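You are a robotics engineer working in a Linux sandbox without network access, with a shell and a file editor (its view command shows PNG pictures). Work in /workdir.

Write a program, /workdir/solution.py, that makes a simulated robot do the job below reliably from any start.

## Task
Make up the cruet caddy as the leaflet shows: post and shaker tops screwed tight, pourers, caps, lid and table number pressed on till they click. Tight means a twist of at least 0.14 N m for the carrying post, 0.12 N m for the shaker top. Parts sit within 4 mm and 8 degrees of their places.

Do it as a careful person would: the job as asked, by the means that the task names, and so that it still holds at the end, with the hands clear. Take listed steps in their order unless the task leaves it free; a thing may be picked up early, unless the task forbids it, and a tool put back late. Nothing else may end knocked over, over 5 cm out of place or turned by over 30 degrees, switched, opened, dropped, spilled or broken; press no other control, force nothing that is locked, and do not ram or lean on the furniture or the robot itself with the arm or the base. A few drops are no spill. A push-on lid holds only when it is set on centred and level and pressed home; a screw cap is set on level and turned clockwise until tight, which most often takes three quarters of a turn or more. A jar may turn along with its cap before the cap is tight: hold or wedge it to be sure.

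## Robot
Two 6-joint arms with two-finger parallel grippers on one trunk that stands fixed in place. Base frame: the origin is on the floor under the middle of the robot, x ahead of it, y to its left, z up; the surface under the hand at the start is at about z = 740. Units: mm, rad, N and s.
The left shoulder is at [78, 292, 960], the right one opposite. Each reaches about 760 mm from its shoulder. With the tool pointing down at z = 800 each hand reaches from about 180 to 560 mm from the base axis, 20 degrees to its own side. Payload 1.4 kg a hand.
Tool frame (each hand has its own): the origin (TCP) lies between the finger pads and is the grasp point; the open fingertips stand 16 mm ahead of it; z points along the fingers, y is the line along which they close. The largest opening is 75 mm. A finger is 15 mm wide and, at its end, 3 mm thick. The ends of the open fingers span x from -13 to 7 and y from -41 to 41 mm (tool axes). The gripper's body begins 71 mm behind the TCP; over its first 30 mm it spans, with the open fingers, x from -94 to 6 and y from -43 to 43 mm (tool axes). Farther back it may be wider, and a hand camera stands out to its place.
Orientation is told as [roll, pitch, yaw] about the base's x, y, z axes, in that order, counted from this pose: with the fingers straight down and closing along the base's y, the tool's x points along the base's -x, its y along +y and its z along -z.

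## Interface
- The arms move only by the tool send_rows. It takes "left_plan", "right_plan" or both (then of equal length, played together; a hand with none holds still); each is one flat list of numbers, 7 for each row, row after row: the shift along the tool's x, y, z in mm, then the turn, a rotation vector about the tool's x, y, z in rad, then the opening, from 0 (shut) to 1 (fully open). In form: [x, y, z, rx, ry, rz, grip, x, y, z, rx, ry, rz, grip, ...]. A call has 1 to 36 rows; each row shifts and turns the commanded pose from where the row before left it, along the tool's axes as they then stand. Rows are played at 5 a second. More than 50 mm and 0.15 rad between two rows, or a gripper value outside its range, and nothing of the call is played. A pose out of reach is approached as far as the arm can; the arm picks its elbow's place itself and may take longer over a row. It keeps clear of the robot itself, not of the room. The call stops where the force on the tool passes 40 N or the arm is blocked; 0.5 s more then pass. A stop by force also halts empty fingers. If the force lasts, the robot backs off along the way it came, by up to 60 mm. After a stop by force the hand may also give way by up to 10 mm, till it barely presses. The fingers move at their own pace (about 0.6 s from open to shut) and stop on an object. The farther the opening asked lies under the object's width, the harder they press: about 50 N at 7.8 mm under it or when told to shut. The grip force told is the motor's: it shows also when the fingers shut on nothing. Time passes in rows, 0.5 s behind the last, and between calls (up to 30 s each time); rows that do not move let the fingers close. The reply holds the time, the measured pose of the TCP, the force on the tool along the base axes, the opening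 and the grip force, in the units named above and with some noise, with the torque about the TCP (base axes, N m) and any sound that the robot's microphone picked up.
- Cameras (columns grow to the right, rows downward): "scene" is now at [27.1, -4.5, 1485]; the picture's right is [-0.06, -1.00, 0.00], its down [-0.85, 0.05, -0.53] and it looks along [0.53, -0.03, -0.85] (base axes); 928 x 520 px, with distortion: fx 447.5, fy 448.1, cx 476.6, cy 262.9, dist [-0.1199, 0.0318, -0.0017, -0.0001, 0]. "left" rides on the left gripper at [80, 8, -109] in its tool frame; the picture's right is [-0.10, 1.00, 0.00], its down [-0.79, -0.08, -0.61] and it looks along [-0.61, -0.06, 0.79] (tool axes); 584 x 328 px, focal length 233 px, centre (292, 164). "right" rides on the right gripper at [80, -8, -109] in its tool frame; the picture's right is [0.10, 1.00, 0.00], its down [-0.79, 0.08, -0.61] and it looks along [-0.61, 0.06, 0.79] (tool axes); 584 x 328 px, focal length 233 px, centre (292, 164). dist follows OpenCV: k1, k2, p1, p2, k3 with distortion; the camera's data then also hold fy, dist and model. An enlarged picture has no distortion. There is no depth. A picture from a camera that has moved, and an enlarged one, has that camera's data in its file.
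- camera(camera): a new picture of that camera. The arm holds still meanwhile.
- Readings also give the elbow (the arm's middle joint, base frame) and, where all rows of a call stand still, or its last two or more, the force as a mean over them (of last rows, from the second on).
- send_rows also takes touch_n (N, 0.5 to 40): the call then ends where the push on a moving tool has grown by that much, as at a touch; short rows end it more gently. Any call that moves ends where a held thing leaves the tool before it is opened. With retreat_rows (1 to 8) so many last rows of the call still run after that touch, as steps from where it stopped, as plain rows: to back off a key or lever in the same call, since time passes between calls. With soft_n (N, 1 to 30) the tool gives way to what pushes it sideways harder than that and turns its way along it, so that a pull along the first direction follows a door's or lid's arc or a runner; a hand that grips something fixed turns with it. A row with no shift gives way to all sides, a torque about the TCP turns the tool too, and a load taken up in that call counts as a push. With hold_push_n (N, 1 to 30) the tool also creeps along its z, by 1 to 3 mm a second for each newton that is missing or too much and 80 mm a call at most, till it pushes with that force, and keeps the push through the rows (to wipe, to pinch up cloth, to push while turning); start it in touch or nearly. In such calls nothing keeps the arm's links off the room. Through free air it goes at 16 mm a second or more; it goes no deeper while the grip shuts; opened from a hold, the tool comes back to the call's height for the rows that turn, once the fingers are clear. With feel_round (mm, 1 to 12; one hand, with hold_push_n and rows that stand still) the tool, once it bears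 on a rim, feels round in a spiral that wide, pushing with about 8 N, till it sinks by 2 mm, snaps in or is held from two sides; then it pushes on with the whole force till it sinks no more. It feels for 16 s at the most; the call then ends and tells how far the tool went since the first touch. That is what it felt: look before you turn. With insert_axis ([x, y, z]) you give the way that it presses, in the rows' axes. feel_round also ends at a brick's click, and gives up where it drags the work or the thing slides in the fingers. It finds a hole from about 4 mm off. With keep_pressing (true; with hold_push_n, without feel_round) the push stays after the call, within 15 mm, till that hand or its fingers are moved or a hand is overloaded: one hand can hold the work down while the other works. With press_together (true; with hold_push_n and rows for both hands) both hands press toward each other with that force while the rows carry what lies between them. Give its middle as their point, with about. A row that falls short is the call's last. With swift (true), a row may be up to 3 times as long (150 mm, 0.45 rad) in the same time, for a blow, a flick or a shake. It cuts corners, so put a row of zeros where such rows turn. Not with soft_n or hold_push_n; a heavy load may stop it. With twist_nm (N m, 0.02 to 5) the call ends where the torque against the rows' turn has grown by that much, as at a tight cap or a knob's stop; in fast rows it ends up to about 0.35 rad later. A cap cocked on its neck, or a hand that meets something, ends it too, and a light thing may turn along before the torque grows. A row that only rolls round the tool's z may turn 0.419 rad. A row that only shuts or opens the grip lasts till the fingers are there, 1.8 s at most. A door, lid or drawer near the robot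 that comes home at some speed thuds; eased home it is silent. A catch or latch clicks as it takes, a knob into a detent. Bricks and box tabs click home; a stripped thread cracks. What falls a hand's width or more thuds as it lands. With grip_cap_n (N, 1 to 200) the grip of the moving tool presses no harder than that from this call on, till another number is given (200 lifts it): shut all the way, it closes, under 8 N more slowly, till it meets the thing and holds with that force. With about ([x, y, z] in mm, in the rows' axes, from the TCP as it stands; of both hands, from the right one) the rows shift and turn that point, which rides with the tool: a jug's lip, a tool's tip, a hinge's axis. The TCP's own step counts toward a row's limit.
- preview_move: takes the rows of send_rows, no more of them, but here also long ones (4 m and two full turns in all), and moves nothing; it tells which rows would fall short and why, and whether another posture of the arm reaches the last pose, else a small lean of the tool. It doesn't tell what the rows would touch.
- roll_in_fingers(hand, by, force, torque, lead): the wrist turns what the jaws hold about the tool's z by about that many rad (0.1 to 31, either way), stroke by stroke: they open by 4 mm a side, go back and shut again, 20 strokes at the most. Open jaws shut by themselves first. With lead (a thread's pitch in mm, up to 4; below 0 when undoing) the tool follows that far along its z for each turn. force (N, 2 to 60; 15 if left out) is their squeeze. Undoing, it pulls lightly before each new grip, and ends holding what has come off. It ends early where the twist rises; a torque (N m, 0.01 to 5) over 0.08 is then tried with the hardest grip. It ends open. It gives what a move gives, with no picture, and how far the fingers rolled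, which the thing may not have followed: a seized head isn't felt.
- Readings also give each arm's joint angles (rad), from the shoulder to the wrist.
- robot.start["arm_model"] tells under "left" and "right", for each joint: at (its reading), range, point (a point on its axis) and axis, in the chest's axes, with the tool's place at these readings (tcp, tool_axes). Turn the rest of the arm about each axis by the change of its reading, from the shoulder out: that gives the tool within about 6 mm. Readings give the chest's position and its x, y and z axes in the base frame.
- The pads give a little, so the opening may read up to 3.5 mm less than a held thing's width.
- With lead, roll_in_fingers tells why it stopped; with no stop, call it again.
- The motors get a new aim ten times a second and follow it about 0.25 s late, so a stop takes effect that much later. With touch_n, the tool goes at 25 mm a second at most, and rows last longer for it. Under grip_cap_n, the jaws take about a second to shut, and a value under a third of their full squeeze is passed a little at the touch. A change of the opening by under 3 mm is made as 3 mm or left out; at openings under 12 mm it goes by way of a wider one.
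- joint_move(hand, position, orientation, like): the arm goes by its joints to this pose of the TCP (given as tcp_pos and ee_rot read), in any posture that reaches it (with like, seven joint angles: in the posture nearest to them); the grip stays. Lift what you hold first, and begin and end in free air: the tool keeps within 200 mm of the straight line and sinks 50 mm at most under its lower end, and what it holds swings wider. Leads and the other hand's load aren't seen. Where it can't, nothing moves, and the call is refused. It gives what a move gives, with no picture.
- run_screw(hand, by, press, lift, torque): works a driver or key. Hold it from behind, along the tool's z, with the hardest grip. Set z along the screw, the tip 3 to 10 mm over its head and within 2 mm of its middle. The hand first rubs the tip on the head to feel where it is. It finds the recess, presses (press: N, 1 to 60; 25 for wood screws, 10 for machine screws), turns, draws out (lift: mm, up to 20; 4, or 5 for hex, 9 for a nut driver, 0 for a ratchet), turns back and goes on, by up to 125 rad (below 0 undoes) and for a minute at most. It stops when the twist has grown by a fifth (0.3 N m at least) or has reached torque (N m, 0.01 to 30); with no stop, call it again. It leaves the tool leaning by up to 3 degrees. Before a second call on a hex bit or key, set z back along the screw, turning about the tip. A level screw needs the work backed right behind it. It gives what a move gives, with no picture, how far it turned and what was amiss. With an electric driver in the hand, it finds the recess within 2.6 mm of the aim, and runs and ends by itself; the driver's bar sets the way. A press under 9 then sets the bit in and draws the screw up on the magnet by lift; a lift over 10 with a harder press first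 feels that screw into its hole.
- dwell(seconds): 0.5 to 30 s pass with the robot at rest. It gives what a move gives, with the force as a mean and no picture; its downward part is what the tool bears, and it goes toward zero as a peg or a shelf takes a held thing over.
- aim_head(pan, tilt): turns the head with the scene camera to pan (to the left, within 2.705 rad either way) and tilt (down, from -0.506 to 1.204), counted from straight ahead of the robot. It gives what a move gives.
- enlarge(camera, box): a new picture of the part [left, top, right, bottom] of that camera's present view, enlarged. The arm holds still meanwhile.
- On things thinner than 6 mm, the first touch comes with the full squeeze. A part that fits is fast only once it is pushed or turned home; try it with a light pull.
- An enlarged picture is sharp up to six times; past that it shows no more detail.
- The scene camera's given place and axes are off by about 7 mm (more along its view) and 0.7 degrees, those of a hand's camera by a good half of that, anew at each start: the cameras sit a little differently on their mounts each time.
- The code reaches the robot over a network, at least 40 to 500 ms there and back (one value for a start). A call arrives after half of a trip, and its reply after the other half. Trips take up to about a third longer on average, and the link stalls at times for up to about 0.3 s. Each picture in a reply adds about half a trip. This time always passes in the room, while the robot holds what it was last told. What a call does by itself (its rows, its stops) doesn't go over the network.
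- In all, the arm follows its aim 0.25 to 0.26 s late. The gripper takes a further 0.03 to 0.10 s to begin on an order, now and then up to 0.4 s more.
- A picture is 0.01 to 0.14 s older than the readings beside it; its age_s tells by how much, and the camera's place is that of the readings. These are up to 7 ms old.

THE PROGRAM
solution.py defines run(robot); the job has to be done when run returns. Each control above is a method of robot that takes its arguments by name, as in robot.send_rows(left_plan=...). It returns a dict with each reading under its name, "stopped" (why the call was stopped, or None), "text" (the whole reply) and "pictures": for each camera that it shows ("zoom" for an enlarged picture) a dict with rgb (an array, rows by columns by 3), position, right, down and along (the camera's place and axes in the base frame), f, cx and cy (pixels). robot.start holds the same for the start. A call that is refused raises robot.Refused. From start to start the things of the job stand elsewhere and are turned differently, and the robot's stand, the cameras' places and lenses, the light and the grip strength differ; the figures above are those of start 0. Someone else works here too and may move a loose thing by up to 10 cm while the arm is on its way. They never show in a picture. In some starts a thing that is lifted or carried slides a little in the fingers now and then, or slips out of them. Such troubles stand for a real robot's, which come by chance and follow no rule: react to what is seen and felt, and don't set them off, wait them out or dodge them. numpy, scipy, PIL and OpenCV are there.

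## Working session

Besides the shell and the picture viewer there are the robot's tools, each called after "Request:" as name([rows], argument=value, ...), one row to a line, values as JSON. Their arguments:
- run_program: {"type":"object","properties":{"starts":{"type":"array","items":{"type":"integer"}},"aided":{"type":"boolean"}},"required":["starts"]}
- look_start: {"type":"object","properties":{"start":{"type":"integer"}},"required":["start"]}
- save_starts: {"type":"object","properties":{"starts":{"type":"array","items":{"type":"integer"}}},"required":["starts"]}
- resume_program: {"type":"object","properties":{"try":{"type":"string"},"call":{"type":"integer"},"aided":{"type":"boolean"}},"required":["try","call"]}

Start 0 reads:
clock: 0.0
left_tcp_pos: [286.1, 175.2, 1019.0]
left_ee_rot: [0.004, -0.007, -0.005]
left_force: [-0.3, -0.7, -0.8]
left_torque: [0.03, 0.02, -0.02]
left_width: 75.0
left_grip_force: 0.0
left_joint angles: [0.436, 0.103, 0.0, 1.56, 1.473, 1.576, 0.431]
left_elbow: [103.0, 279.9, 1223.0]
right_tcp_pos: [285.3, -427.0, 1003.7]
right_ee_rot: [-0.011, 0.0, -0.009]
right_force: [0.8, 0.2, 0.9]
right_torque: [-0.02, 0.03, -0.01]
right_width: 75.0
right_grip_force: 0.0
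right_joint angles: [-0.436, 0.096, 0.0, 1.63, 1.41, 1.58, -0.428]
right_elbow: [100.9, -319.1, 1222.7]
chest position: [0.1, -0.1, 959.9]
chest axes: [[1.0, 0.0, 0.0], [0.0, 1.0, 0.0], [0.0, 0.0, 1.0]]
head pan, tilt: [-0.061, 1.012]
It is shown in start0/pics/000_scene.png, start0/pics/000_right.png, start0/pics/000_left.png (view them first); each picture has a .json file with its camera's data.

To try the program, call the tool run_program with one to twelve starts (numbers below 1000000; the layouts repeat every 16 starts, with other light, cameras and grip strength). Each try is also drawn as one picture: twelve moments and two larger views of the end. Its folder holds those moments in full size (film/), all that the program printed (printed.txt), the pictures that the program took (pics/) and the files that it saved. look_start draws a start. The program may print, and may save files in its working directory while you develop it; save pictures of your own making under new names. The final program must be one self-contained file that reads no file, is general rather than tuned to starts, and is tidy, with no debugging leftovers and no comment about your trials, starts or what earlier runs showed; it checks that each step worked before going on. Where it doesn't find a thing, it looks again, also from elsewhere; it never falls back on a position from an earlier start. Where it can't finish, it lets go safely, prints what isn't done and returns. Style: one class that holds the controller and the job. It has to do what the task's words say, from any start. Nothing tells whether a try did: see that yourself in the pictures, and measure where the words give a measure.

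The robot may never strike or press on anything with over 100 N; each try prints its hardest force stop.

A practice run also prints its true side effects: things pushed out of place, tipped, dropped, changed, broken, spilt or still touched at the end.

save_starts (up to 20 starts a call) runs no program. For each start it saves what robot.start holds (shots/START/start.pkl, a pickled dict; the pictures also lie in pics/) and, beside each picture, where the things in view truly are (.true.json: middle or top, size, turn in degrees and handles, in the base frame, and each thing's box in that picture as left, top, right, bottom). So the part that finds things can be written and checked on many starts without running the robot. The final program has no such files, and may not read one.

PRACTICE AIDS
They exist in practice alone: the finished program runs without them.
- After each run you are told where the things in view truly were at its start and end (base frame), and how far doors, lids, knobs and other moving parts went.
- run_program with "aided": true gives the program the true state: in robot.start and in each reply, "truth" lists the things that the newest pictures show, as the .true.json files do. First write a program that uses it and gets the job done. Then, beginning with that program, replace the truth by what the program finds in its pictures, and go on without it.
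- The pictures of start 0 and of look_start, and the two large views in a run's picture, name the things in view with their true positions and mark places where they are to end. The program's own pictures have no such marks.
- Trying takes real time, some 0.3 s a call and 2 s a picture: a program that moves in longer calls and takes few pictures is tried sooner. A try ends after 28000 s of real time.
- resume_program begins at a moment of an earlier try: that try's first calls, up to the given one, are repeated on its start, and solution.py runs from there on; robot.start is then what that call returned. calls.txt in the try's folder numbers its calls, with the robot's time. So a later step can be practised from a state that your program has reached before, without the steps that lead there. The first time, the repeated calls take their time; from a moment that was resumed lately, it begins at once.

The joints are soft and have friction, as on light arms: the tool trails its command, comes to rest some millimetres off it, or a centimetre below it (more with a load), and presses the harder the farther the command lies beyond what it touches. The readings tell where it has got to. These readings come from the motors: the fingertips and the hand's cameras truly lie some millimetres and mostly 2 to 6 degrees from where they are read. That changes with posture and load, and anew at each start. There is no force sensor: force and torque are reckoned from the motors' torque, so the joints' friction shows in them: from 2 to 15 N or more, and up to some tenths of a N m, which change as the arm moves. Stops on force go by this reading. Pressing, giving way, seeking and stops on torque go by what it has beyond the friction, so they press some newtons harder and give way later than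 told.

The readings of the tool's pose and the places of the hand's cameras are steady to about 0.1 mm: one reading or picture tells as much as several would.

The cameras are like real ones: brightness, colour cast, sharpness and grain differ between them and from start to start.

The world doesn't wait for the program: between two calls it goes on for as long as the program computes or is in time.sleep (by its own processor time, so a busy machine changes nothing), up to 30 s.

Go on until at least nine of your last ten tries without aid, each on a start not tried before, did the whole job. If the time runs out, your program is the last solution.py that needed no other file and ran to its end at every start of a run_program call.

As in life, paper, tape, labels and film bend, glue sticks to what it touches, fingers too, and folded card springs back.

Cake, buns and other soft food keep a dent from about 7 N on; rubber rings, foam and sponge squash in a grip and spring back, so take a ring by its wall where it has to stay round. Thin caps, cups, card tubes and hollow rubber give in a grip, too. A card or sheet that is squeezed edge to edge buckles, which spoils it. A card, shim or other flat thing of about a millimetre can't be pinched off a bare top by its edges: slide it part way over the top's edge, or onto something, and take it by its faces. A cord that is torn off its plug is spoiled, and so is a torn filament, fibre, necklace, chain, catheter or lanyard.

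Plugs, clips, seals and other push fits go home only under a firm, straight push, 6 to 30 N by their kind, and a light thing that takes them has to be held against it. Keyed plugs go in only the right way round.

```bash
cd /workdir; ls -laR . | head -50; cat start0/pics/*.json; nproc; free -g; python3 -c "import numpy, scipy, cv2, PIL; print(numpy.__version__, scipy.__version__, cv2.__version__, PIL.__version__)"; python3 --version
```

```text
.:
total 16
drwxr-xr-x  4 agent agent 4096 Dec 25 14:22 .
drwxr-xr-x 22 root  root  4096 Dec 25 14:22 ..
drwxr-xr-x  2 agent agent 4096 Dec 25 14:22 pics
drwxr-xr-x  3 agent agent 4096 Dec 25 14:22 start0

./pics:
total 8
drwxr-xr-x 2 agent agent 4096 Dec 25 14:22 .
drwxr-xr-x 4 agent agent 4096 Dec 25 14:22 ..

./start0:
total 12
drwxr-xr-x 3 agent agent 4096 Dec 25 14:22 .
drwxr-xr-x 4 agent agent 4096 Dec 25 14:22 ..
drwxr-xr-x 2 agent agent 4096 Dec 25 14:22 pics

./start0/pics:
total 1160
drwxr-xr-x 2 agent agent   4096 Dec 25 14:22 .
drwxr-xr-x 3 agent agent   4096 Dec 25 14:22 ..
-rw-r--r-- 1 agent agent    194 Jan  1  1970 000_left.json
-rw-r--r-- 1 agent agent 230822 Jan  1  1970 000_left.png
-rw-r--r-- 1 agent agent    196 Jan  1  1970 000_right.json
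-rw-r--r-- 1 agent agent 299840 Jan  1  1970 000_right.png
-rw-r--r-- 1 agent agent    275 Jan  1  1970 000_scene.json
-rw-r--r-- 1 agent agent 627605 Jan  1  1970 000_scene.png
{"position": [205.0, 181.8, 1127.7], "right": [0.1018, 0.9947, 0.0044], "down": [0.7835, -0.083, 0.6157], "along": [0.613, -0.0593, -0.788], "f": 233.2, "cx": 292.0, "cy": 164.0, "age_s": 0.027}{"position": [203.7, -433.6, 1113.7], "right": [-0.0904, 0.9958, -0.0091], "down": [0.7883, 0.0771, 0.6104], "along": [0.6087, 0.048, -0.792], "f": 233.2, "cx": 292.0, "cy": 164.0, "age_s": 0.019}{"position": [27.1, -4.5, 1485.0], "right": [-0.0608, -0.9981, 0.0], "down": [-0.8464, 0.0516, -0.5301], "along": [0.5291, -0.0322, -0.8479], "f": 447.5, "cx": 476.6, "cy": 262.9, "fy": 448.1, "dist": [-0.1199, 0.0318, -0.0017, -0.0001, 0], "model": "radial", "age_s": 0.033}2
               total        used        free      shared  buff/cache   available
Mem:               3           0           3           0           0           3
Swap:              0           0           0
2.3.5 1.16.1 4.12.0 12.3.0
Python 3.13.15
```

View /workdir/start0/pics/000_scene.png

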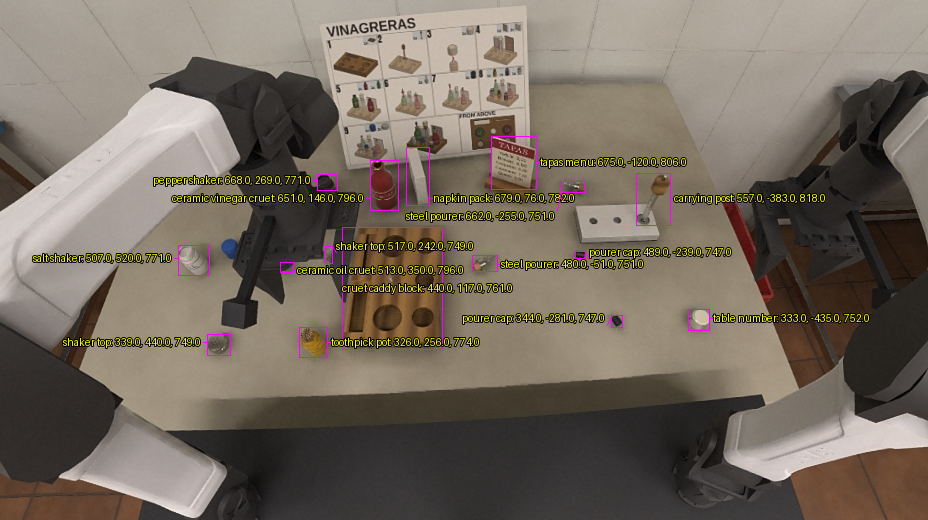

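View /workdir/start0/pics/000_right.png

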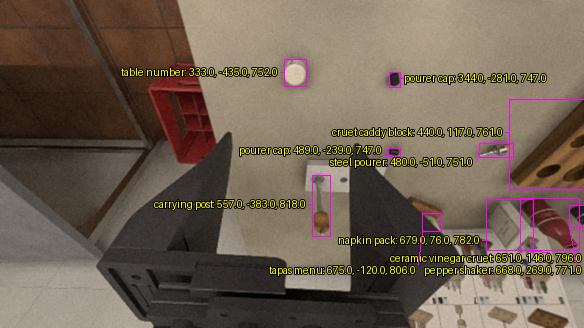

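View /workdir/start0/pics/000_left.png

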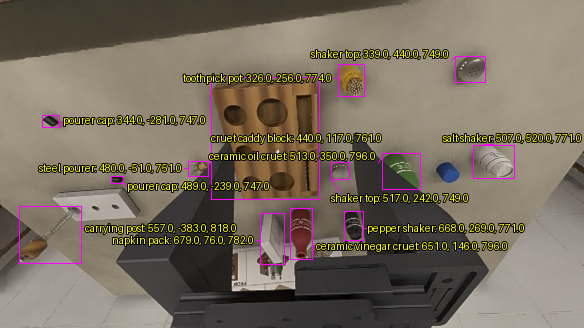

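Request:
save_starts(starts=[0,1,2,3,4,5,6,7,8,9,10,11,12,13,14,15])

```text
shots/0: start.pkl, pics/000_scene.true.json, pics/000_right.true.json, pics/000_left.true.json
shots/1: start.pkl, pics/000_scene.true.json, pics/000_right.true.json, pics/000_left.true.json
shots/2: start.pkl, pics/000_scene.true.json, pics/000_right.true.json, pics/000_left.true.json
shots/3: start.pkl, pics/000_scene.true.json, pics/000_right.true.json, pics/000_left.true.json
shots/4: start.pkl, pics/000_scene.true.json, pics/000_right.true.json, pics/000_left.true.json
shots/5: start.pkl, pics/000_scene.true.json, pics/000_right.true.json, pics/000_left.true.json
shots/6: start.pkl, pics/000_scene.true.json, pics/000_right.true.json, pics/000_left.true.json
shots/7: start.pkl, pics/000_scene.true.json, pics/000_right.true.json, pics/000_left.true.json
shots/8: start.pkl, pics/000_scene.true.json, pics/000_right.true.json, pics/000_left.true.json
shots/9: start.pkl, pics/000_scene.true.json, pics/000_right.true.json, pics/000_left.true.json
shots/10: start.pkl, pics/000_scene.true.json, pics/000_right.true.json, pics/000_left.true.json
shots/11: start.pkl, pics/000_scene.true.json, pics/000_right.true.json, pics/000_left.true.json
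shots/12: start.pkl, pics/000_scene.true.json, pics/000_right.true.json, pics/000_left.true.json
shots/13: start.pkl, pics/000_scene.true.json, pics/000_right.true.json, pics/000_left.true.json
shots/14: start.pkl, pics/000_scene.true.json, pics/000_right.true.json, pics/000_left.true.json
shots/15: start.pkl, pics/000_scene.true.json, pics/000_right.true.json, pics/000_left.true.json
```

```bash
cd /workdir; ls shots/0 shots/0/pics; cat shots/0/pics/000_scene.true.json; echo; python3 -c "
import pickle
d=pickle.load(open('shots/0/start.pkl','rb'))
for k,v in d.items():
    if k=='pictures':
        for c,p in v.items(): print(c,{a:(b if a!='rgb' else b.shape) for a,b in p.items()})
    else: print(k,repr(v))
"
```

```text
shots/0:
pics
start.pkl

shots/0/pics:
000_left.json
000_left.png
000_left.true.json
000_right.json
000_right.png
000_right.true.json
000_scene.json
000_scene.png
000_scene.true.json
{"time_s": 0.0, "things": [{"name": "cruet caddy block", "centre": [440.0, 117.0, 761.0], "size": [240.0, 164.0, 42.0], "yaw": -3.0, "tilt": 0, "foot_top_z": [740.0, 782.0], "box": [342, 227, 442, 349]}, {"name": "ceramic oil cruet", "centre": [513.0, 350.0, 796.0], "size": [49.0, 49.0, 112.0], "yaw": -136.0, "tilt": 0, "foot_top_z": [740.0, 852.0], "box": [280, 262, 293, 272]}, {"name": "ceramic vinegar cruet", "centre": [651.0, 146.0, 796.0], "size": [49.0, 49.0, 112.0], "yaw": 83.0, "tilt": 0, "foot_top_z": [740.0, 852.0], "box": [370, 160, 398, 210]}, {"name": "salt shaker", "centre": [507.0, 520.0, 771.0], "size": [36.0, 36.0, 62.0], "yaw": -100.0, "tilt": 0, "foot_top_z": [740.0, 802.0], "box": [178, 245, 209, 275]}, {"name": "pepper shaker", "centre": [668.0, 269.0, 771.0], "size": [36.0, 36.0, 62.0], "yaw": -124.0, "tilt": 0, "foot_top_z": [740.0, 802.0], "box":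 [317, 174, 337, 190]}, {"name": "toothpick pot", "centre": [326.0, 256.0, 774.0], "size": [32.0, 32.0, 68.0], "yaw": 72.0, "tilt": 0, "foot_top_z": [740.0, 808.0], "box": [299, 327, 327, 357]}, {"name": "napkin pack", "centre": [679.0, 76.0, 782.0], "size": [85.0, 22.0, 85.0], "yaw": -168.0, "tilt": 0, "foot_top_z": [740.0, 825.0], "box": [406, 147, 429, 205]}, {"name": "tapas menu", "centre": [675.0, -120.0, 806.0], "size": [89.0, 4.0, 125.0], "yaw": -117.0, "tilt": 0, "foot_top_z": [744.0, 869.0], "box": [491, 136, 536, 189]}, {"name": "carrying post", "centre": [557.0, -383.0, 818.0], "size": [28.0, 28.0, 148.0], "yaw": -91.0, "tilt": 0, "foot_top_z": [744.0, 892.0], "box": [636, 173, 670, 225]}, {"name": "table number", "centre": [333.0, -435.0, 752.0], "size": [32.0, 32.0, 25.0], "yaw": 167.0, "tilt": 0, "foot_top_z": [740.0, 765.0], "box": [688, 309, 709, 330]}, {"name": "steel pourer", "centre": [480.0, -51.0, 751.0], "size": [23.0, 23.0, 51.0], "yaw": -61.0, "tilt": 90, "foot_top_z": [740.0, 763.0], "box": [472, 255, 497, 271]}, {"name": "pourer cap", "centre": [489.0, -239.0, 747.0], "size": [14.0, 14.0, 18.0], "yaw": 79.0, "tilt": 90, "foot_top_z": [740.0, 754.0], "box": [575, 251, 585, 258]}, {"name": "steel pourer", "centre": [662.0, -255.0, 751.0], "size": [23.0, 23.0, 51.0], "yaw": 69.0, "tilt": 90, "foot_top_z": [740.0, 763.0], "box": [561, 181, 585, 192]}, {"name": "pourer cap", "centre": [344.0, -281.0, 747.0], "size": [14.0, 14.0, 18.0], "yaw": 25.0, "tilt": 90, "foot_top_z": [740.0, 754.0], "box": [611, 315, 622, 327]}, {"name": "shaker top", "centre": [517.0, 242.0, 749.0], "size": [35.0, 35.0, 18.0], "yaw": -98.0, "tilt": 0, "foot_top_z": [740.0, 758.0], "box": [325, 246, 332, 263]}, {"name": "shaker top", "centre": [339.0, 440.0, 749.0], "size": [35.0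, 35.0, 18.0], "yaw": 41.0, "tilt": 0, "foot_top_z": [740.0, 758.0], "box": [207, 334, 230, 355]}]}
stopped None
text 'clock: 0.0\nleft_tcp_pos: [286.1, 175.2, 1019.0]\nleft_ee_rot: [0.004, -0.007, -0.005]\nleft_force: [-0.3, -0.7, -0.8]\nleft_torque: [0.03, 0.02, -0.02]\nleft_width: 75.0\nleft_grip_force: 0.0\nleft_joint angles: [0.436, 0.103, 0.0, 1.56, 1.473, 1.576, 0.431]\nleft_elbow: [103.0, 279.9, 1223.0]\nright_tcp_pos: [285.3, -427.0, 1003.7]\nright_ee_rot: [-0.011, 0.0, -0.009]\nright_force: [0.8, 0.2, 0.9]\nright_torque: [-0.02, 0.03, -0.01]\nright_width: 75.0\nright_grip_force: 0.0\nright_joint angles: [-0.436, 0.096, 0.0, 1.63, 1.41, 1.58, -0.428]\nright_elbow: [100.9, -319.1, 1222.7]\nchest position: [0.1, -0.1, 959.9]\nchest axes: [[1.0, 0.0, 0.0], [0.0, 1.0, 0.0], [0.0, 0.0, 1.0]]\nhead pan, tilt: [-0.061, 1.012]'
clock 0.0
left_tcp_pos [286.1, 175.2, 1019.0]
left_ee_rot [0.004, -0.007, -0.005]
left_force [-0.3, -0.7, -0.8]
left_torque [0.03, 0.02, -0.02]
left_width 75.0
left_grip_force 0.0
left_joint angles [0.436, 0.103, 0.0, 1.56, 1.473, 1.576, 0.431]
left_elbow [103.0, 279.9, 1223.0]
right_tcp_pos [285.3, -427.0, 1003.7]
right_ee_rot [-0.011, 0.0, -0.009]
right_force [0.8, 0.2, 0.9]
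right_torque [-0.02, 0.03, -0.01]
right_width 75.0
right_grip_force 0.0
right_joint angles [-0.436, 0.096, 0.0, 1.63, 1.41, 1.58, -0.428]
right_elbow [100.9, -319.1, 1222.7]
chest position [0.1, -0.1, 959.9]
chest axes [[1.0, 0.0, 0.0], [0.0, 1.0, 0.0], [0.0, 0.0, 1.0]]
head pan, tilt [-0.061, 1.012]
scene {'position': array([  27.1,   -4.5, 1485. ]), 'right': array([-0.0608, -0.9981,  0.    ]), 'down': array([-0.8464,  0.0516, -0.5301]), 'along': array([ 0.5291, -0.0322, -0.8479]), 'f': 447.5, 'cx': 476.6, 'cy': 262.9, 'fy': 448.1, 'dist': array([-1.199e-01,  3.180e-02, -1.700e-03, -1.000e-04,  0.000e+00]), 'model': 'radial', 'age_s': 0.033, 'rgb': (520, 928, 3)}
right {'position': array([ 203.7, -433.6, 1113.7]), 'right': array([-0.0904,  0.9958, -0.0091]), 'down': array([0.7883, 0.0771, 0.6104]), 'along': array([ 0.6087,  0.048 , -0.792 ]), 'f': 233.2, 'cx': 292.0, 'cy': 164.0, 'age_s': 0.019, 'rgb': (328, 584, 3)}
left {'position': array([ 205. ,  181.8, 1127.7]), 'right': array([0.1018, 0.9947, 0.0044]), 'down': array([ 0.7835, -0.083 ,  0.6157]), 'along': array([ 0.613 , -0.0593, -0.788 ]), 'f': 233.2, 'cx': 292.0, 'cy': 164.0, 'age_s': 0.027, 'rgb': (328, 584, 3)}
arm_model {'left': {'at': [0.43668, 0.10263, 0.0, 1.5612, 1.47341, 1.57586, 0.43179], 'range': [[-2.58309, 3.01942], [-1.53589, 2.05949], [0.0, 0.0], [0.03491, 3.05433], [-1.53589, 1.53589], [0.03491, 3.10669], [-2.05949, 2.05949]], 'point': [[60.0, 300.0, -40.9], [78.1, 291.5, 0.0], [78.1, 291.5, 0.0], [102.6, 280.1, 262.6], [328.7, 174.5, 299.6], [364.8, 157.7, 225.8], [329.3, 174.5, 190.3]], 'axis': [[0.0, 0.0, -1.0], [0.423, 0.9061, 0.0], [0.0, 0.0, 0.0], [0.423, 0.9061, 0.0], [0.423, 0.9061, 0.0], [0.9061, -0.423, 0.0045], [-0.0062, -0.0026, 1.0]], 'slides': [False, False, False, False, False, False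, False], 'tcp': [286.1, 175.1, 59.0], 'tool_axes': [[-1.0, 0.0049, -0.0061], [0.0049, 1.0, 0.0027], [0.0062, 0.0026, -1.0]]}, 'right': {'at': [-0.43633, 0.09652, 0.0, 1.62961, 1.41075, 1.58022, -0.42848], 'range': [[-2.58309, 3.01942], [-1.53589, 2.05949], [0.0, 0.0], [0.03491, 3.05433], [-1.53589, 1.53589], [0.03491, 3.10669], [-2.05949, 2.05949]], 'point': [[60.0, -300.0, -40.9], [78.1, -308.4, 0.0], [78.1, -308.4, 0.0], [101.2, -319.2, 262.8], [329.0, -425.4, 284.1], [365.1, -442.3, 210.3], [329.3, -426.0, 174.8]], 'axis': [[0.0, 0.0, 1.0], [0.4227, 0.9063, 0.0], [0.0, 0.0, 0.0], [0.4227, 0.9063, 0.0], [0.4227, 0.9063, 0.0], [-0.9063, 0.4227, -0.0046], [0.0001, -0.0105, -0.9999]], 'slides': [False, False, False, False, False, False, False], 'tcp': [285.3, -427.0, 43.8], 'tool_axes': [[-1.0, 0.008, -0.0002], [0.008, 0.9999, -0.0105], [0.0001, -0.0105, -0.9999]]}}
```

```bash
cd /workdir; mkdir -p tmp; python3 -c "
import cv2,numpy as np
for g in range(4):
    ims=[cv2.imread(f'shots/{i}/pics/000_scene.png') for i in range(g*4,g*4+4)]
    cv2.imwrite(f'tmp/m{g}.png',np.vstack([np.hstack(ims[:2]),np.hstack(ims[2:])]))
"
```

```text
(no output)
```

View /workdir/tmp/m0.png

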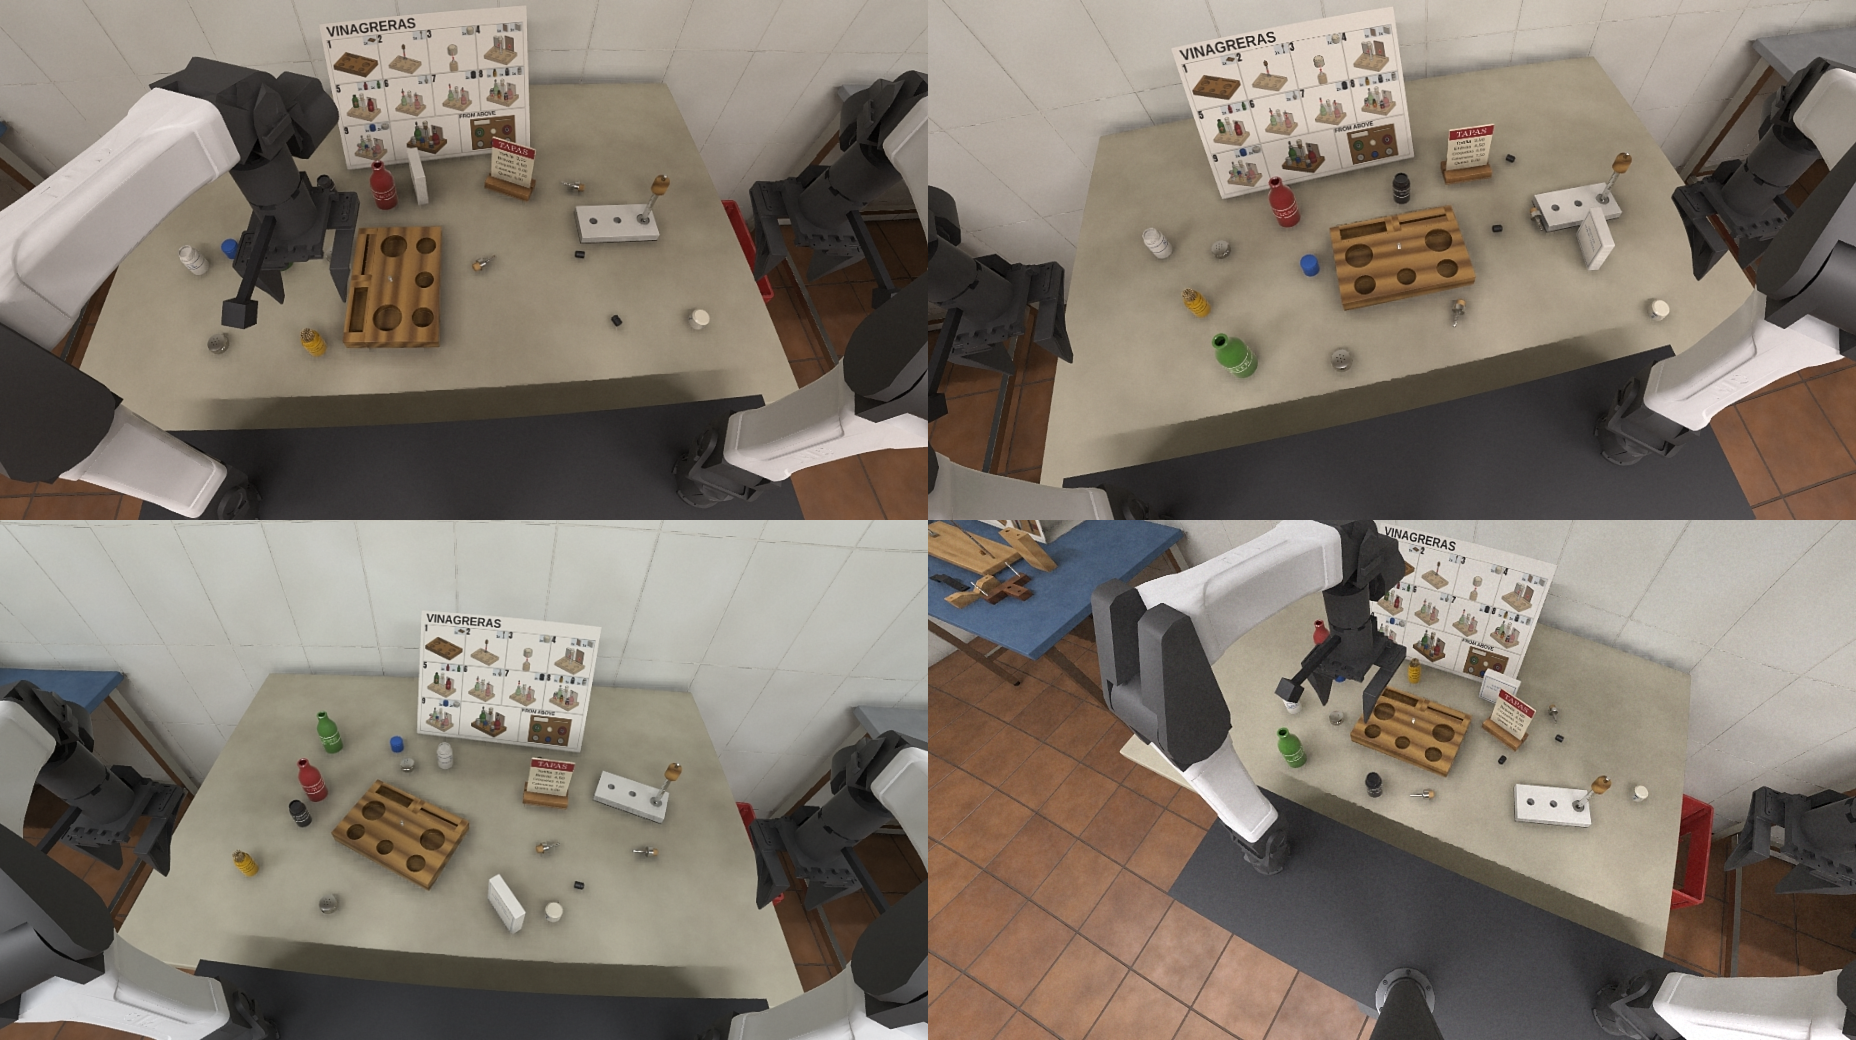

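View /workdir/tmp/m1.png

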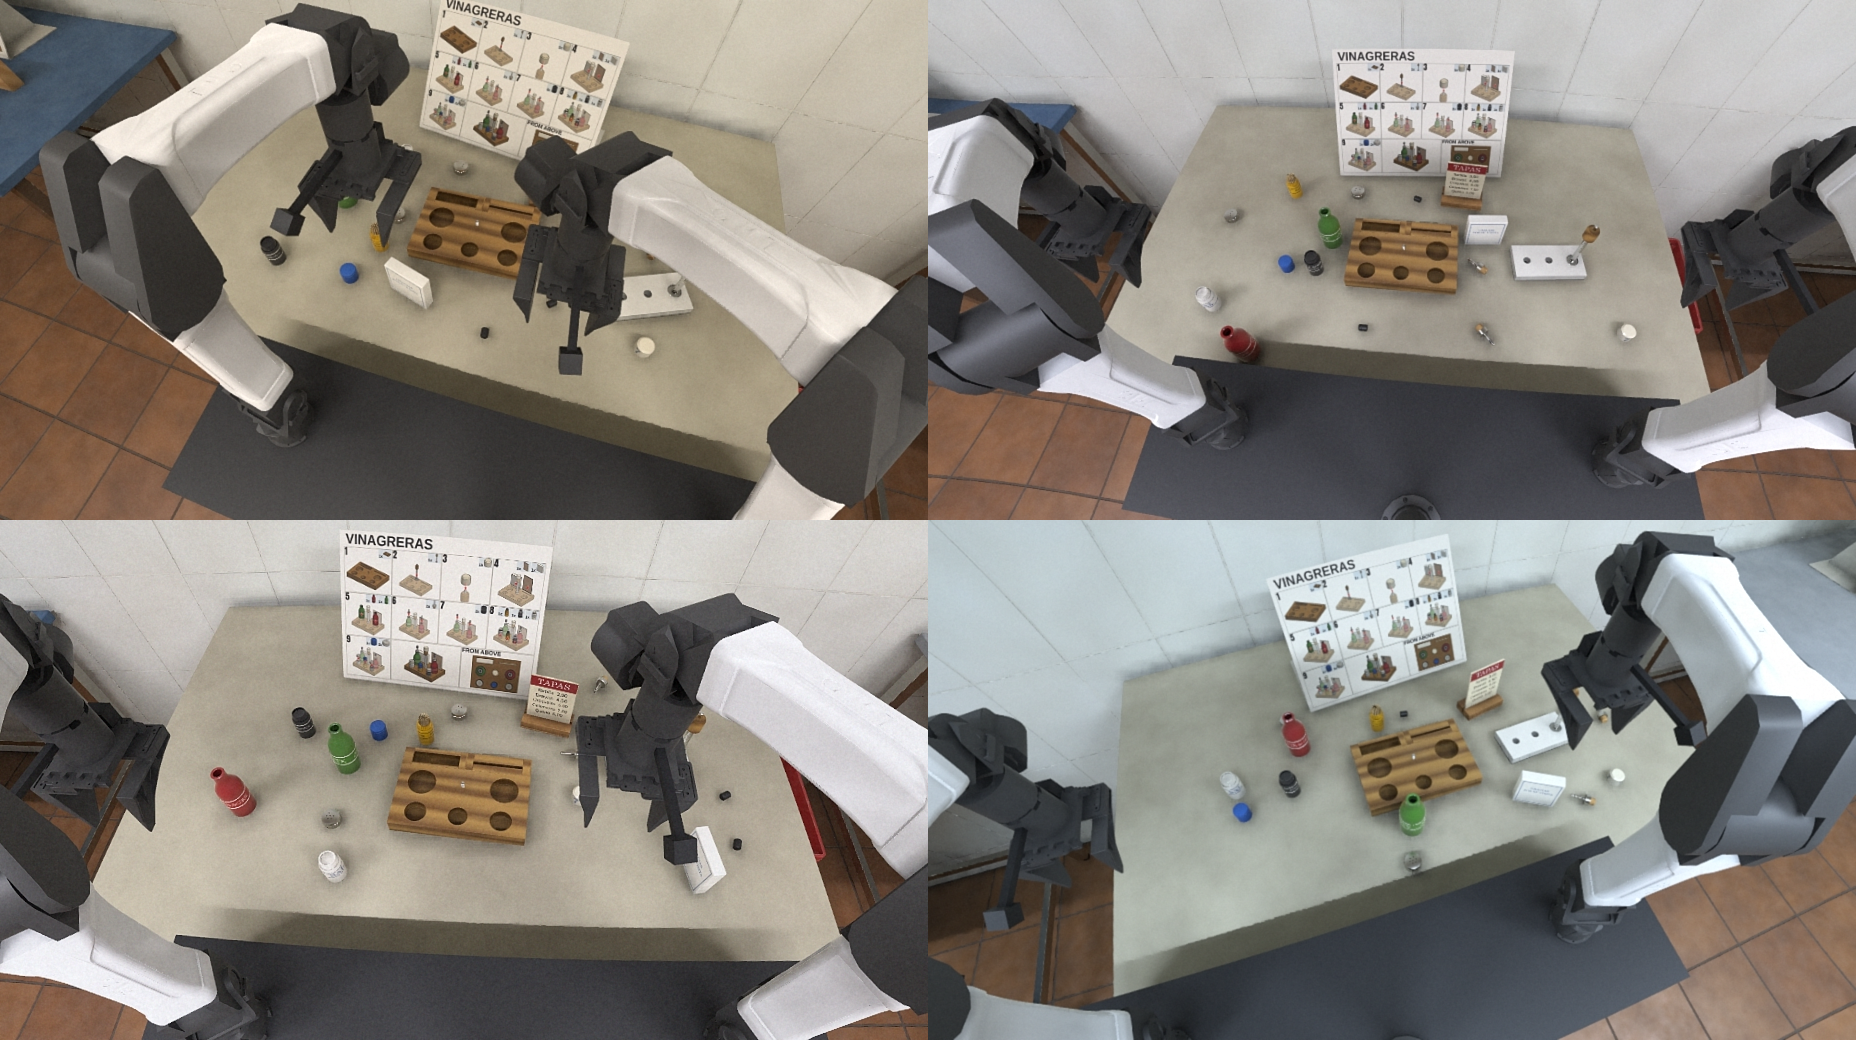

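View /workdir/tmp/m2.png

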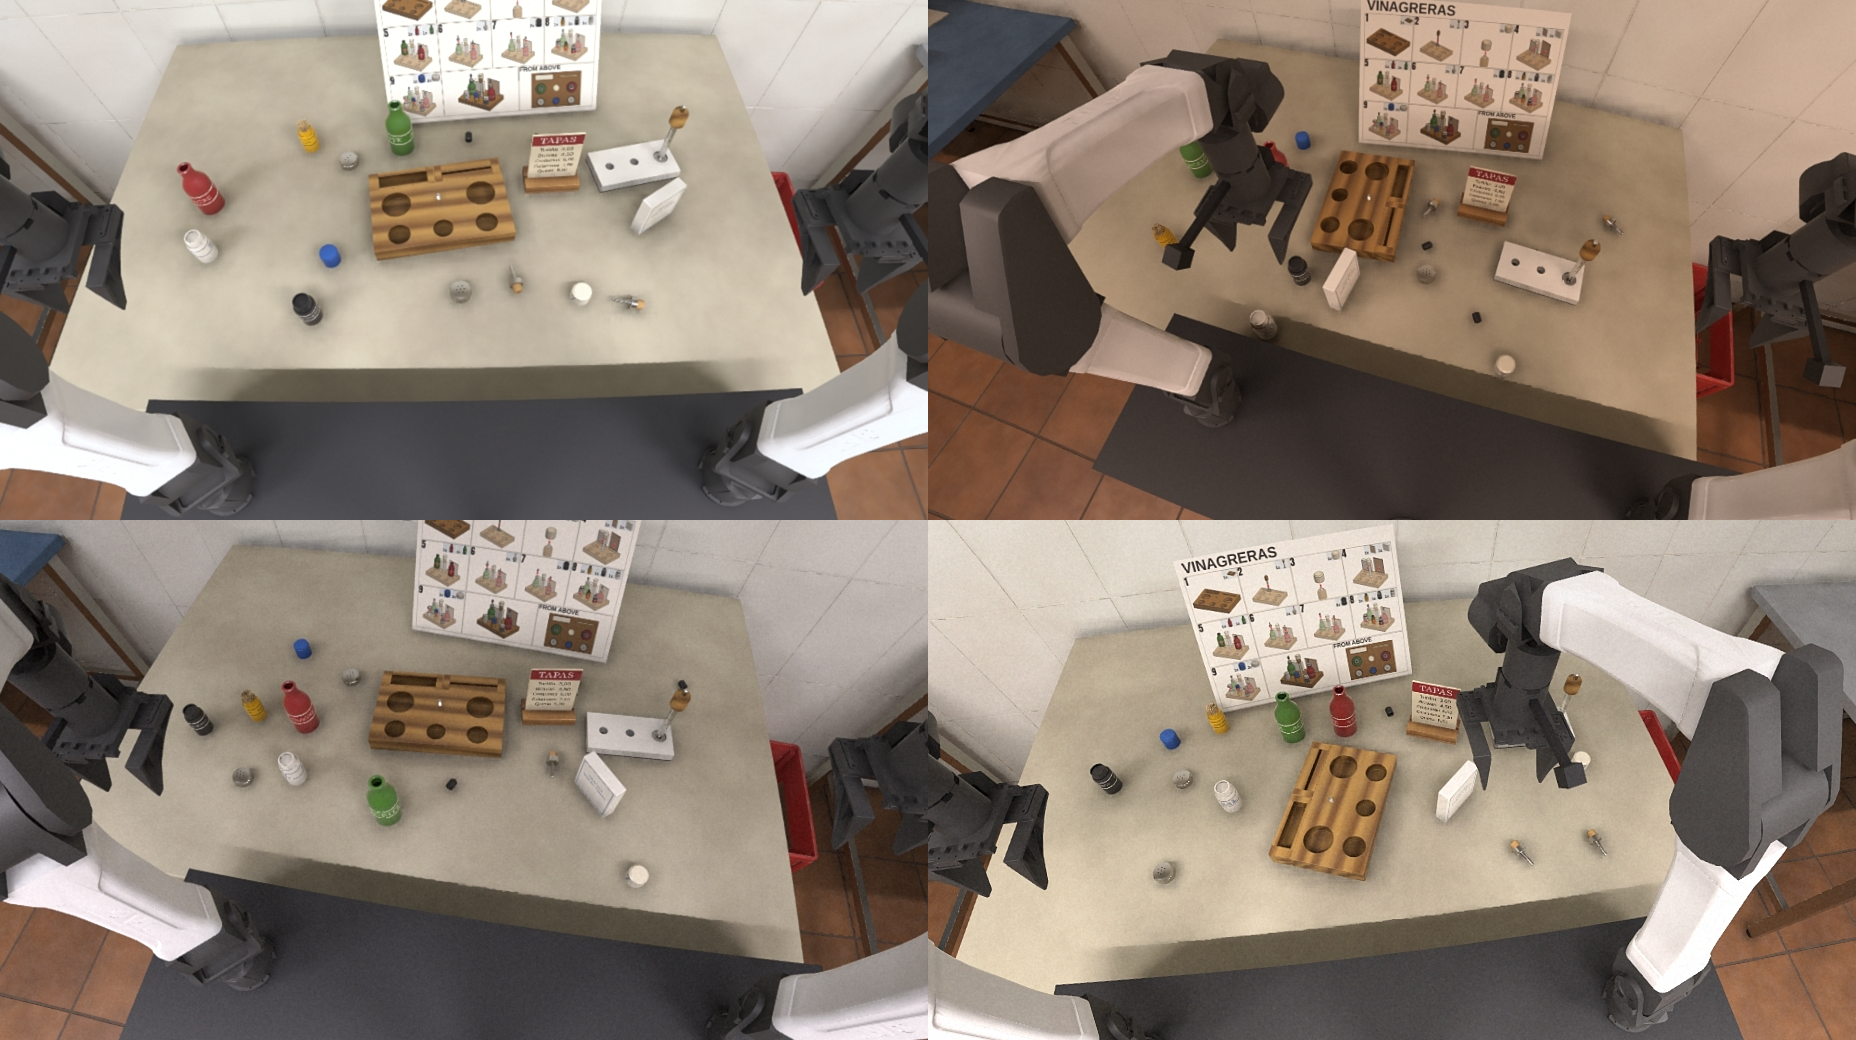

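View /workdir/tmp/m3.png

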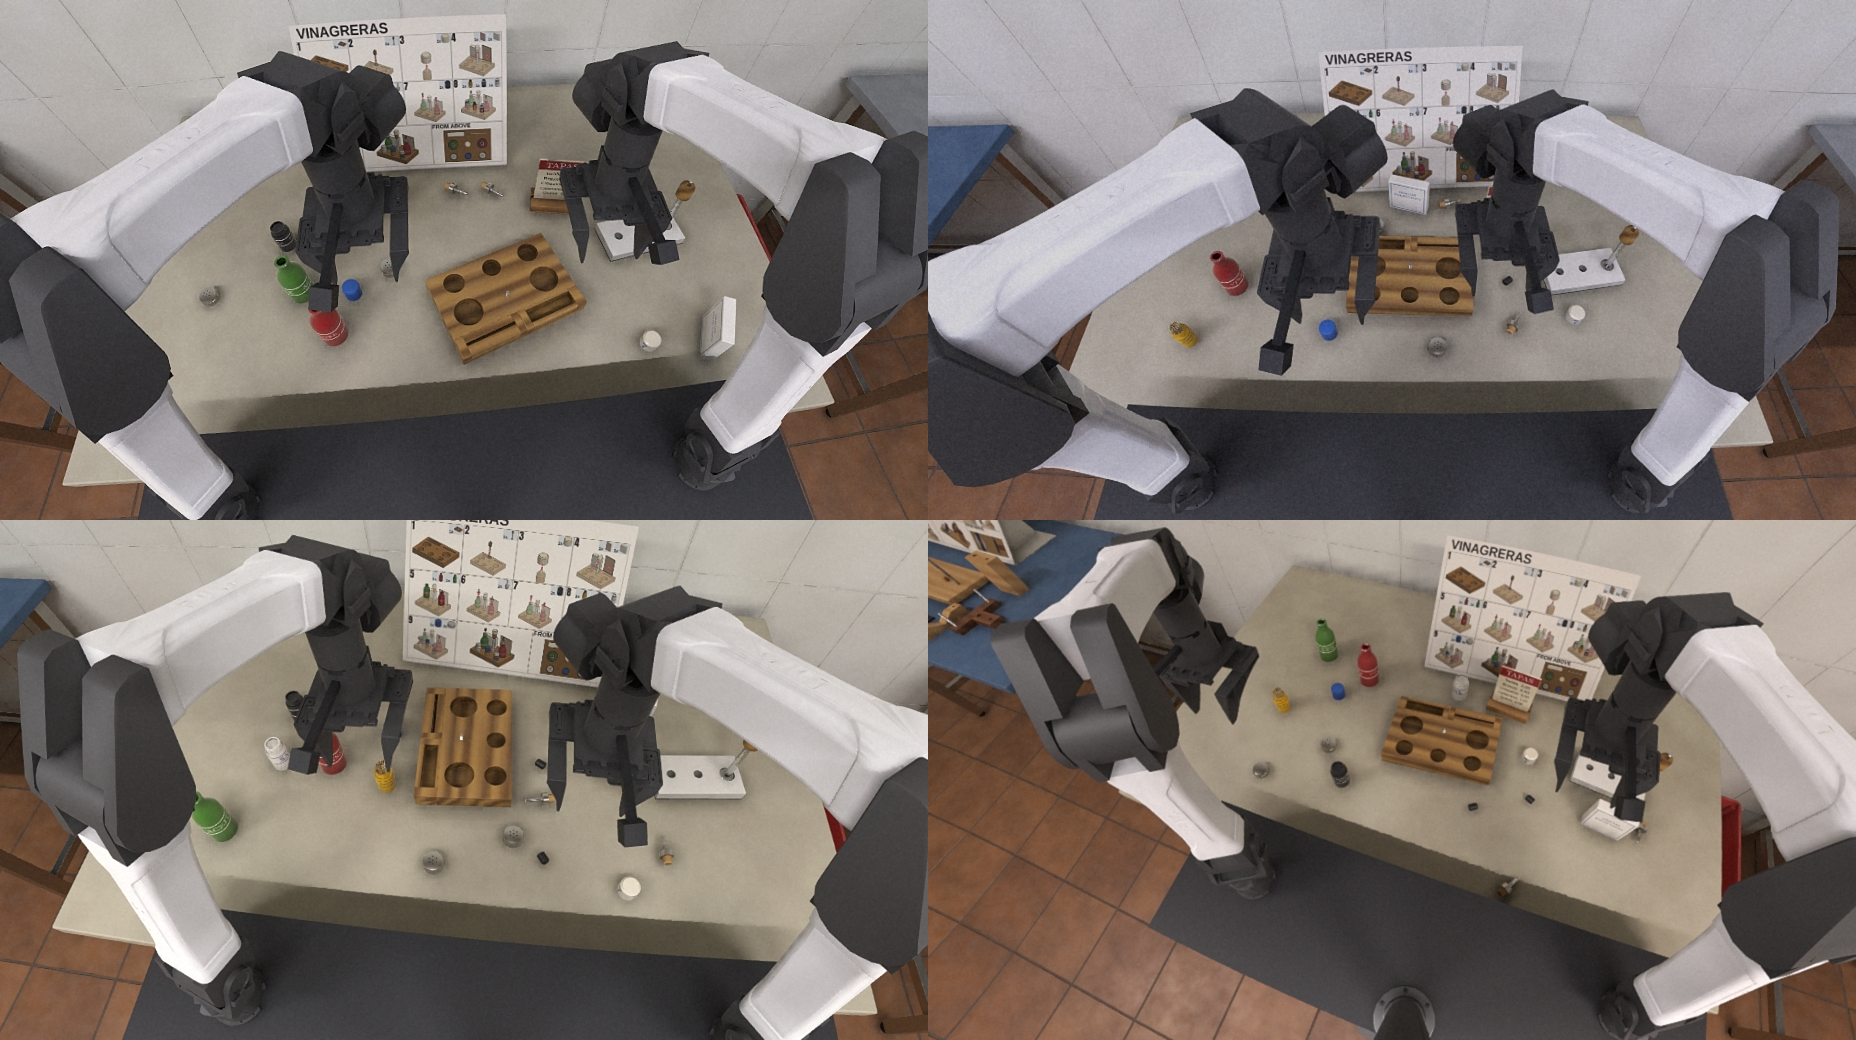

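```bash
cd /workdir; python3 -c "
import json,collections
A=collections.defaultdict(list)
for i in range(16):
    T={}
    for c in ['scene','left','right']:
        for t in json.load(open(f'shots/{i}/pics/000_{c}.true.json'))['things']:
            T[(t['name'],tuple(t['centre']))]=t
    for t in T.values(): A[t['name']].append((i,t))
for n,l in A.items():
    print(n, set(tuple(t['size']) for i,t in l), set(tuple(t['foot_top_z']) for i,t in l), set(k for i,t in l for k in t))
    print('   ',' '.join(f\"{i}:({t['centre'][0]:.0f},{t['centre'][1]:.0f}|{t['yaw']:.0f})\" for i,t in l))
"
cat > solution.py <<'E'
import numpy as np
def run(robot):
    r=robot.joint_move(hand='left',position=[250,520,1050],orientation=[0,0,0]); print(r['text'])
    r=robot.joint_move(hand='right',position=[250,-520,1050],orientation=[0,0,0]); print(r['text'])
    r=robot.camera(camera='scene'); print(r['text'])
    for b in [[370,0,610,130],[378,0,490,70],[490,0,605,70]]:
        pass
    r=robot.aim_head(pan=0,tilt=0.7); print(r['text'], r['pictures'].keys())
    r=robot.camera(camera='scene')
    r=robot.enlarge(camera='scene',box=[370,80,620,290]); print(r['text'])
    p=r['pictures']['zoom']; print({k:(v if k!='rgb' else v.shape) for k,v in p.items()})
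    for x in (375,490):
        for y in (105,160,215):
            r=robot.enlarge(camera='scene',box=[x,y,x+125,y+70])
    p=r['pictures']['zoom']; print({k:(v if k!='rgb' else v.shape) for k,v in p.items()})
E
```

```text
cruet caddy block {(240.0, 164.0, 42.0)} {(740.0, 782.0)} {'centre', 'name', 'foot_top_z', 'tilt', 'size', 'yaw', 'box'}
    0:(440,117|-3) 1:(465,-90|-90) 2:(485,183|-114) 3:(465,210|-90) 4:(521,165|-88) 5:(465,60|-90) 6:(471,55|-95) 7:(465,-190|-90) 8:(528,59|-81) 9:(520,241|-174) 10:(556,156|-86) 11:(450,56|-19) 12:(386,-91|110) 13:(457,2|-91) 14:(533,73|3) 15:(493,105|-85)
ceramic oil cruet {(49.0, 49.0, 112.0)} {(740.0, 852.0)} {'centre', 'name', 'foot_top_z', 'tilt', 'size', 'yaw', 'box'}
    0:(513,350|-136) 1:(321,214|82) 2:(729,406|-94) 3:(288,424|-164) 4:(531,464|-157) 5:(498,230|-148) 6:(537,281|42) 7:(339,-141|-4) 8:(682,136|-145) 9:(516,632|146) 10:(343,206|112) 11:(636,137|-8) 12:(437,281|-160) 13:(469,219|48) 14:(326,470|156) 15:(651,467|-77)
ceramic vinegar cruet {(49.0, 49.0, 112.0)} {(740.0, 852.0)} {'centre', 'name', 'foot_top_z', 'tilt', 'size', 'yaw', 'box'}
    0:(651,146|83) 1:(612,109|114) 2:(578,400|150) 3:(601,522|74) 4:(636,521|48) 5:(217,355|-101) 6:(435,466|-70) 7:(598,36|100) 8:(554,490|79) 9:(534,441|150) 10:(501,407|120) 11:(638,33|-3) 12:(347,216|-118) 13:(436,357|-2) 14:(476,310|171) 15:(607,333|-168)
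salt shaker {(36.0, 36.0, 62.0)} {(740.0, 802.0)} {'centre', 'name', 'foot_top_z', 'tilt', 'size', 'yaw', 'box'}
    0:(507,520|-100) 1:(590,366|-164) 2:(691,112|3) 3:(411,507|-47) 4:(660,367|31) 5:(310,465|-78) 6:(314,261|142) 7:(529,188|113) 8:(447,472|-145) 9:(211,326|-15) 10:(386,386|-127) 11:(485,250|-77) 12:(583,170|-165) 13:(575,189|-126) 14:(469,406|-10) 15:(636,107|-111)
pepper shaker {(36.0, 36.0, 62.0)} {(740.0, 802.0)} {'centre', 'name', 'foot_top_z', 'tilt', 'size', 'yaw', 'box'}
    0:(668,269|-124) 1:(610,-124|136) 2:(502,409|-22) 3:(290,222|30) 4:(351,536|109) 5:(418,253|-111) 6:(614,384|83) 7:(494,72|-25) 8:(329,265|127) 9:(328,306|-172) 10:(459,607|117) 11:(553,493|-117) 12:(547,321|32) 13:(668,274|9) 14:(577,401|-2) 15:(325,280|-3)
toothpick pot {(32.0, 32.0, 68.0)} {(740.0, 808.0)} {'centre', 'name', 'foot_top_z', 'tilt', 'size', 'yaw', 'box'}
    0:(326,256|72) 1:(441,285|79) 2:(373,484|133) 3:(618,270|-23) 4:(442,343|-78) 5:(631,351|-176) 6:(605,135|21) 7:(600,-146|-114) 8:(688,317|-129) 9:(319,594|-146) 10:(505,509|-149) 11:(672,288|-39) 12:(623,111|-173) 13:(315,425|174) 14:(441,204|145) 15:(457,495|93)
napkin pack {(85.0, 22.0, 85.0)} {(740.0, 825.0)} {'centre', 'name', 'foot_top_z', 'tilt', 'size', 'yaw', 'box'}
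    0:(679,76|-168) 1:(402,-445|172) 2:(326,-41|35) 3:(639,55|-94) 4:(356,243|73) 5:(530,-119|-85) 6:(341,-347|-171) 7:(315,-399|60) 8:(504,-320|-57) 9:(327,218|173) 10:(431,-140|40) 11:(437,-154|133) 12:(266,-444|156) 13:(641,6|-106) 14:(620,-221|75) 15:(406,-270|82)
tapas menu {(89.0, 4.0, 125.0)} {(744.0, 869.0)} {'centre', 'name', 'foot_top_z', 'tilt', 'size', 'yaw', 'box'}
    0:(675,-120|-117) 1:(646,-272|-91) 2:(605,-128|-95) 3:(552,6|-109) 4:(658,34|-78) 5:(644,-68|-93) 6:(655,-107|-104) 7:(583,-395|-78) 8:(592,-144|-87) 9:(575,6|-89) 10:(594,-45|-81) 11:(610,-142|-111) 12:(592,-224|-100) 13:(597,-193|-77) 14:(517,-192|-120) 15:(637,-16|-95)
carrying post {(28.0, 28.0, 148.0)} {(744.0, 892.0)} {'centre', 'name', 'foot_top_z', 'tilt', 'size', 'yaw', 'box'}
    0:(557,-383|-91) 1:(501,-520|-90) 2:(595,-378|-111) 3:(427,-198|-72) 4:(497,-239|-67) 5:(482,-321|-85) 6:(566,-353|-88) 7:(456,-527|-86) 8:(634,-359|-77) 9:(458,-182|-94) 10:(567,-256|-87) 11:(587,-391|-91) 12:(504,-434|-80) 13:(476,-403|-82) 14:(512,-401|-85) 15:(520,-327|-96)
table number {(32.0, 32.0, 25.0)} {(740.0, 765.0)} {'centre', 'name', 'foot_top_z', 'tilt', 'size', 'yaw', 'box'}
    0:(333,-435|167) 1:(250,-516|-31) 2:(329,-133|101) 3:(520,-328|4) 4:(369,-195|-137) 5:(319,-421|-101) 6:(479,-162|-10) 7:(299,-593|36) 8:(356,-173|-32) 9:(264,-94|148) 10:(292,-214|79) 11:(493,-411|-90) 12:(271,-333|89) 13:(369,-315|142) 14:(286,-210|-48) 15:(518,-90|9)
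steel pourer {(23.0, 23.0, 51.0)} {(737.0, 765.0), (740.0, 763.0)} {'centre', 'name', 'foot_top_z', 'tilt', 'size', 'yaw', 'box'}
    0:(480,-51|-61) 0:(662,-255|69) 1:(488,-372|89) 1:(329,-163|149) 2:(470,-128|-69) 2:(470,-332|89) 3:(318,122|118) 3:(651,-93|-157) 4:(574,-15|-177) 4:(589,-195|-16) 5:(293,-124|-139) 5:(454,-106|53) 6:(760,-226|147) 6:(572,-155|88) 7:(277,-496|50) 7:(464,-663|-13) 8:(386,-66|11) 8:(340,-249|76) 9:(614,-265|-130) 9:(545,111|162) 10:(477,-63|-178) 10:(670,-96|-174) 11:(322,-386|-164) 11:(321,-250|-152) 12:(641,-25|-123) 12:(632,-100|-132) 13:(355,-196|-34) 13:(645,-87|-73) 14:(359,-275|4) 14:(433,-64|102) 15:(223,-113|-33) 15:(419,-351|171)
pourer cap {(14.0, 14.0, 18.0)} {(740.0, 754.0)} {'centre', 'name', 'foot_top_z', 'tilt', 'size', 'yaw', 'box'}
    0:(489,-239|79) 0:(344,-281|25) 1:(658,-378|-135) 1:(487,-289|-96) 2:(388,-187|-101) 2:(712,-118|12) 3:(474,-12|164) 3:(590,-122|81) 4:(411,-17|-48) 4:(317,88|-174) 5:(635,41|70) 5:(288,127|91) 6:(389,-439|161) 6:(491,-440|117) 7:(507,-584|-51) 7:(611,-214|-100) 8:(697,7|-180) 8:(692,-125|-21) 9:(338,-30|-153) 9:(460,95|-47) 10:(714,-316|24) 10:(412,108|-27) 11:(665,-59|13) 11:(681,-215|-42) 12:(681,-340|-144) 12:(636,-313|56) 13:(446,-192|126) 13:(558,-277|165) 14:(508,-64|58) 14:(327,-74|-145) 15:(416,-113|63) 15:(359,-4|-54)
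shaker top {(35.0, 35.0, 18.0)} {(740.0, 758.0)} {'centre', 'name', 'foot_top_z', 'tilt', 'size', 'yaw', 'box'}
    0:(517,242|-98) 0:(339,440|41) 1:(291,48|-55) 1:(562,247|-179) 2:(675,203|-6) 2:(315,296|-152) 3:(423,391|119) 4:(688,252|-123) 4:(519,338|28) 5:(643,192|-70) 5:(545,498|-97) 6:(672,74|-112) 6:(413,288|-89) 7:(264,-117|-23) 7:(679,50|-13) 8:(365,22|-143) 8:(643,236|19) 9:(398,81|11) 9:(444,482|39) 10:(365,483|-166) 10:(620,352|90) 11:(549,351|163) 11:(359,360|122) 12:(469,116|-147) 12:(440,461|-58) 13:(306,-47|-66) 13:(582,76|-169) 14:(303,101|68) 14:(361,-23|124) 15:(284,459|38) 15:(395,344|156)
toothpick pot lid {(32.0, 32.0, 31.0)} {(740.0, 771.0)} {'centre', 'name', 'foot_top_z', 'tilt', 'size', 'yaw'}
    3:(545,449|-163)
```

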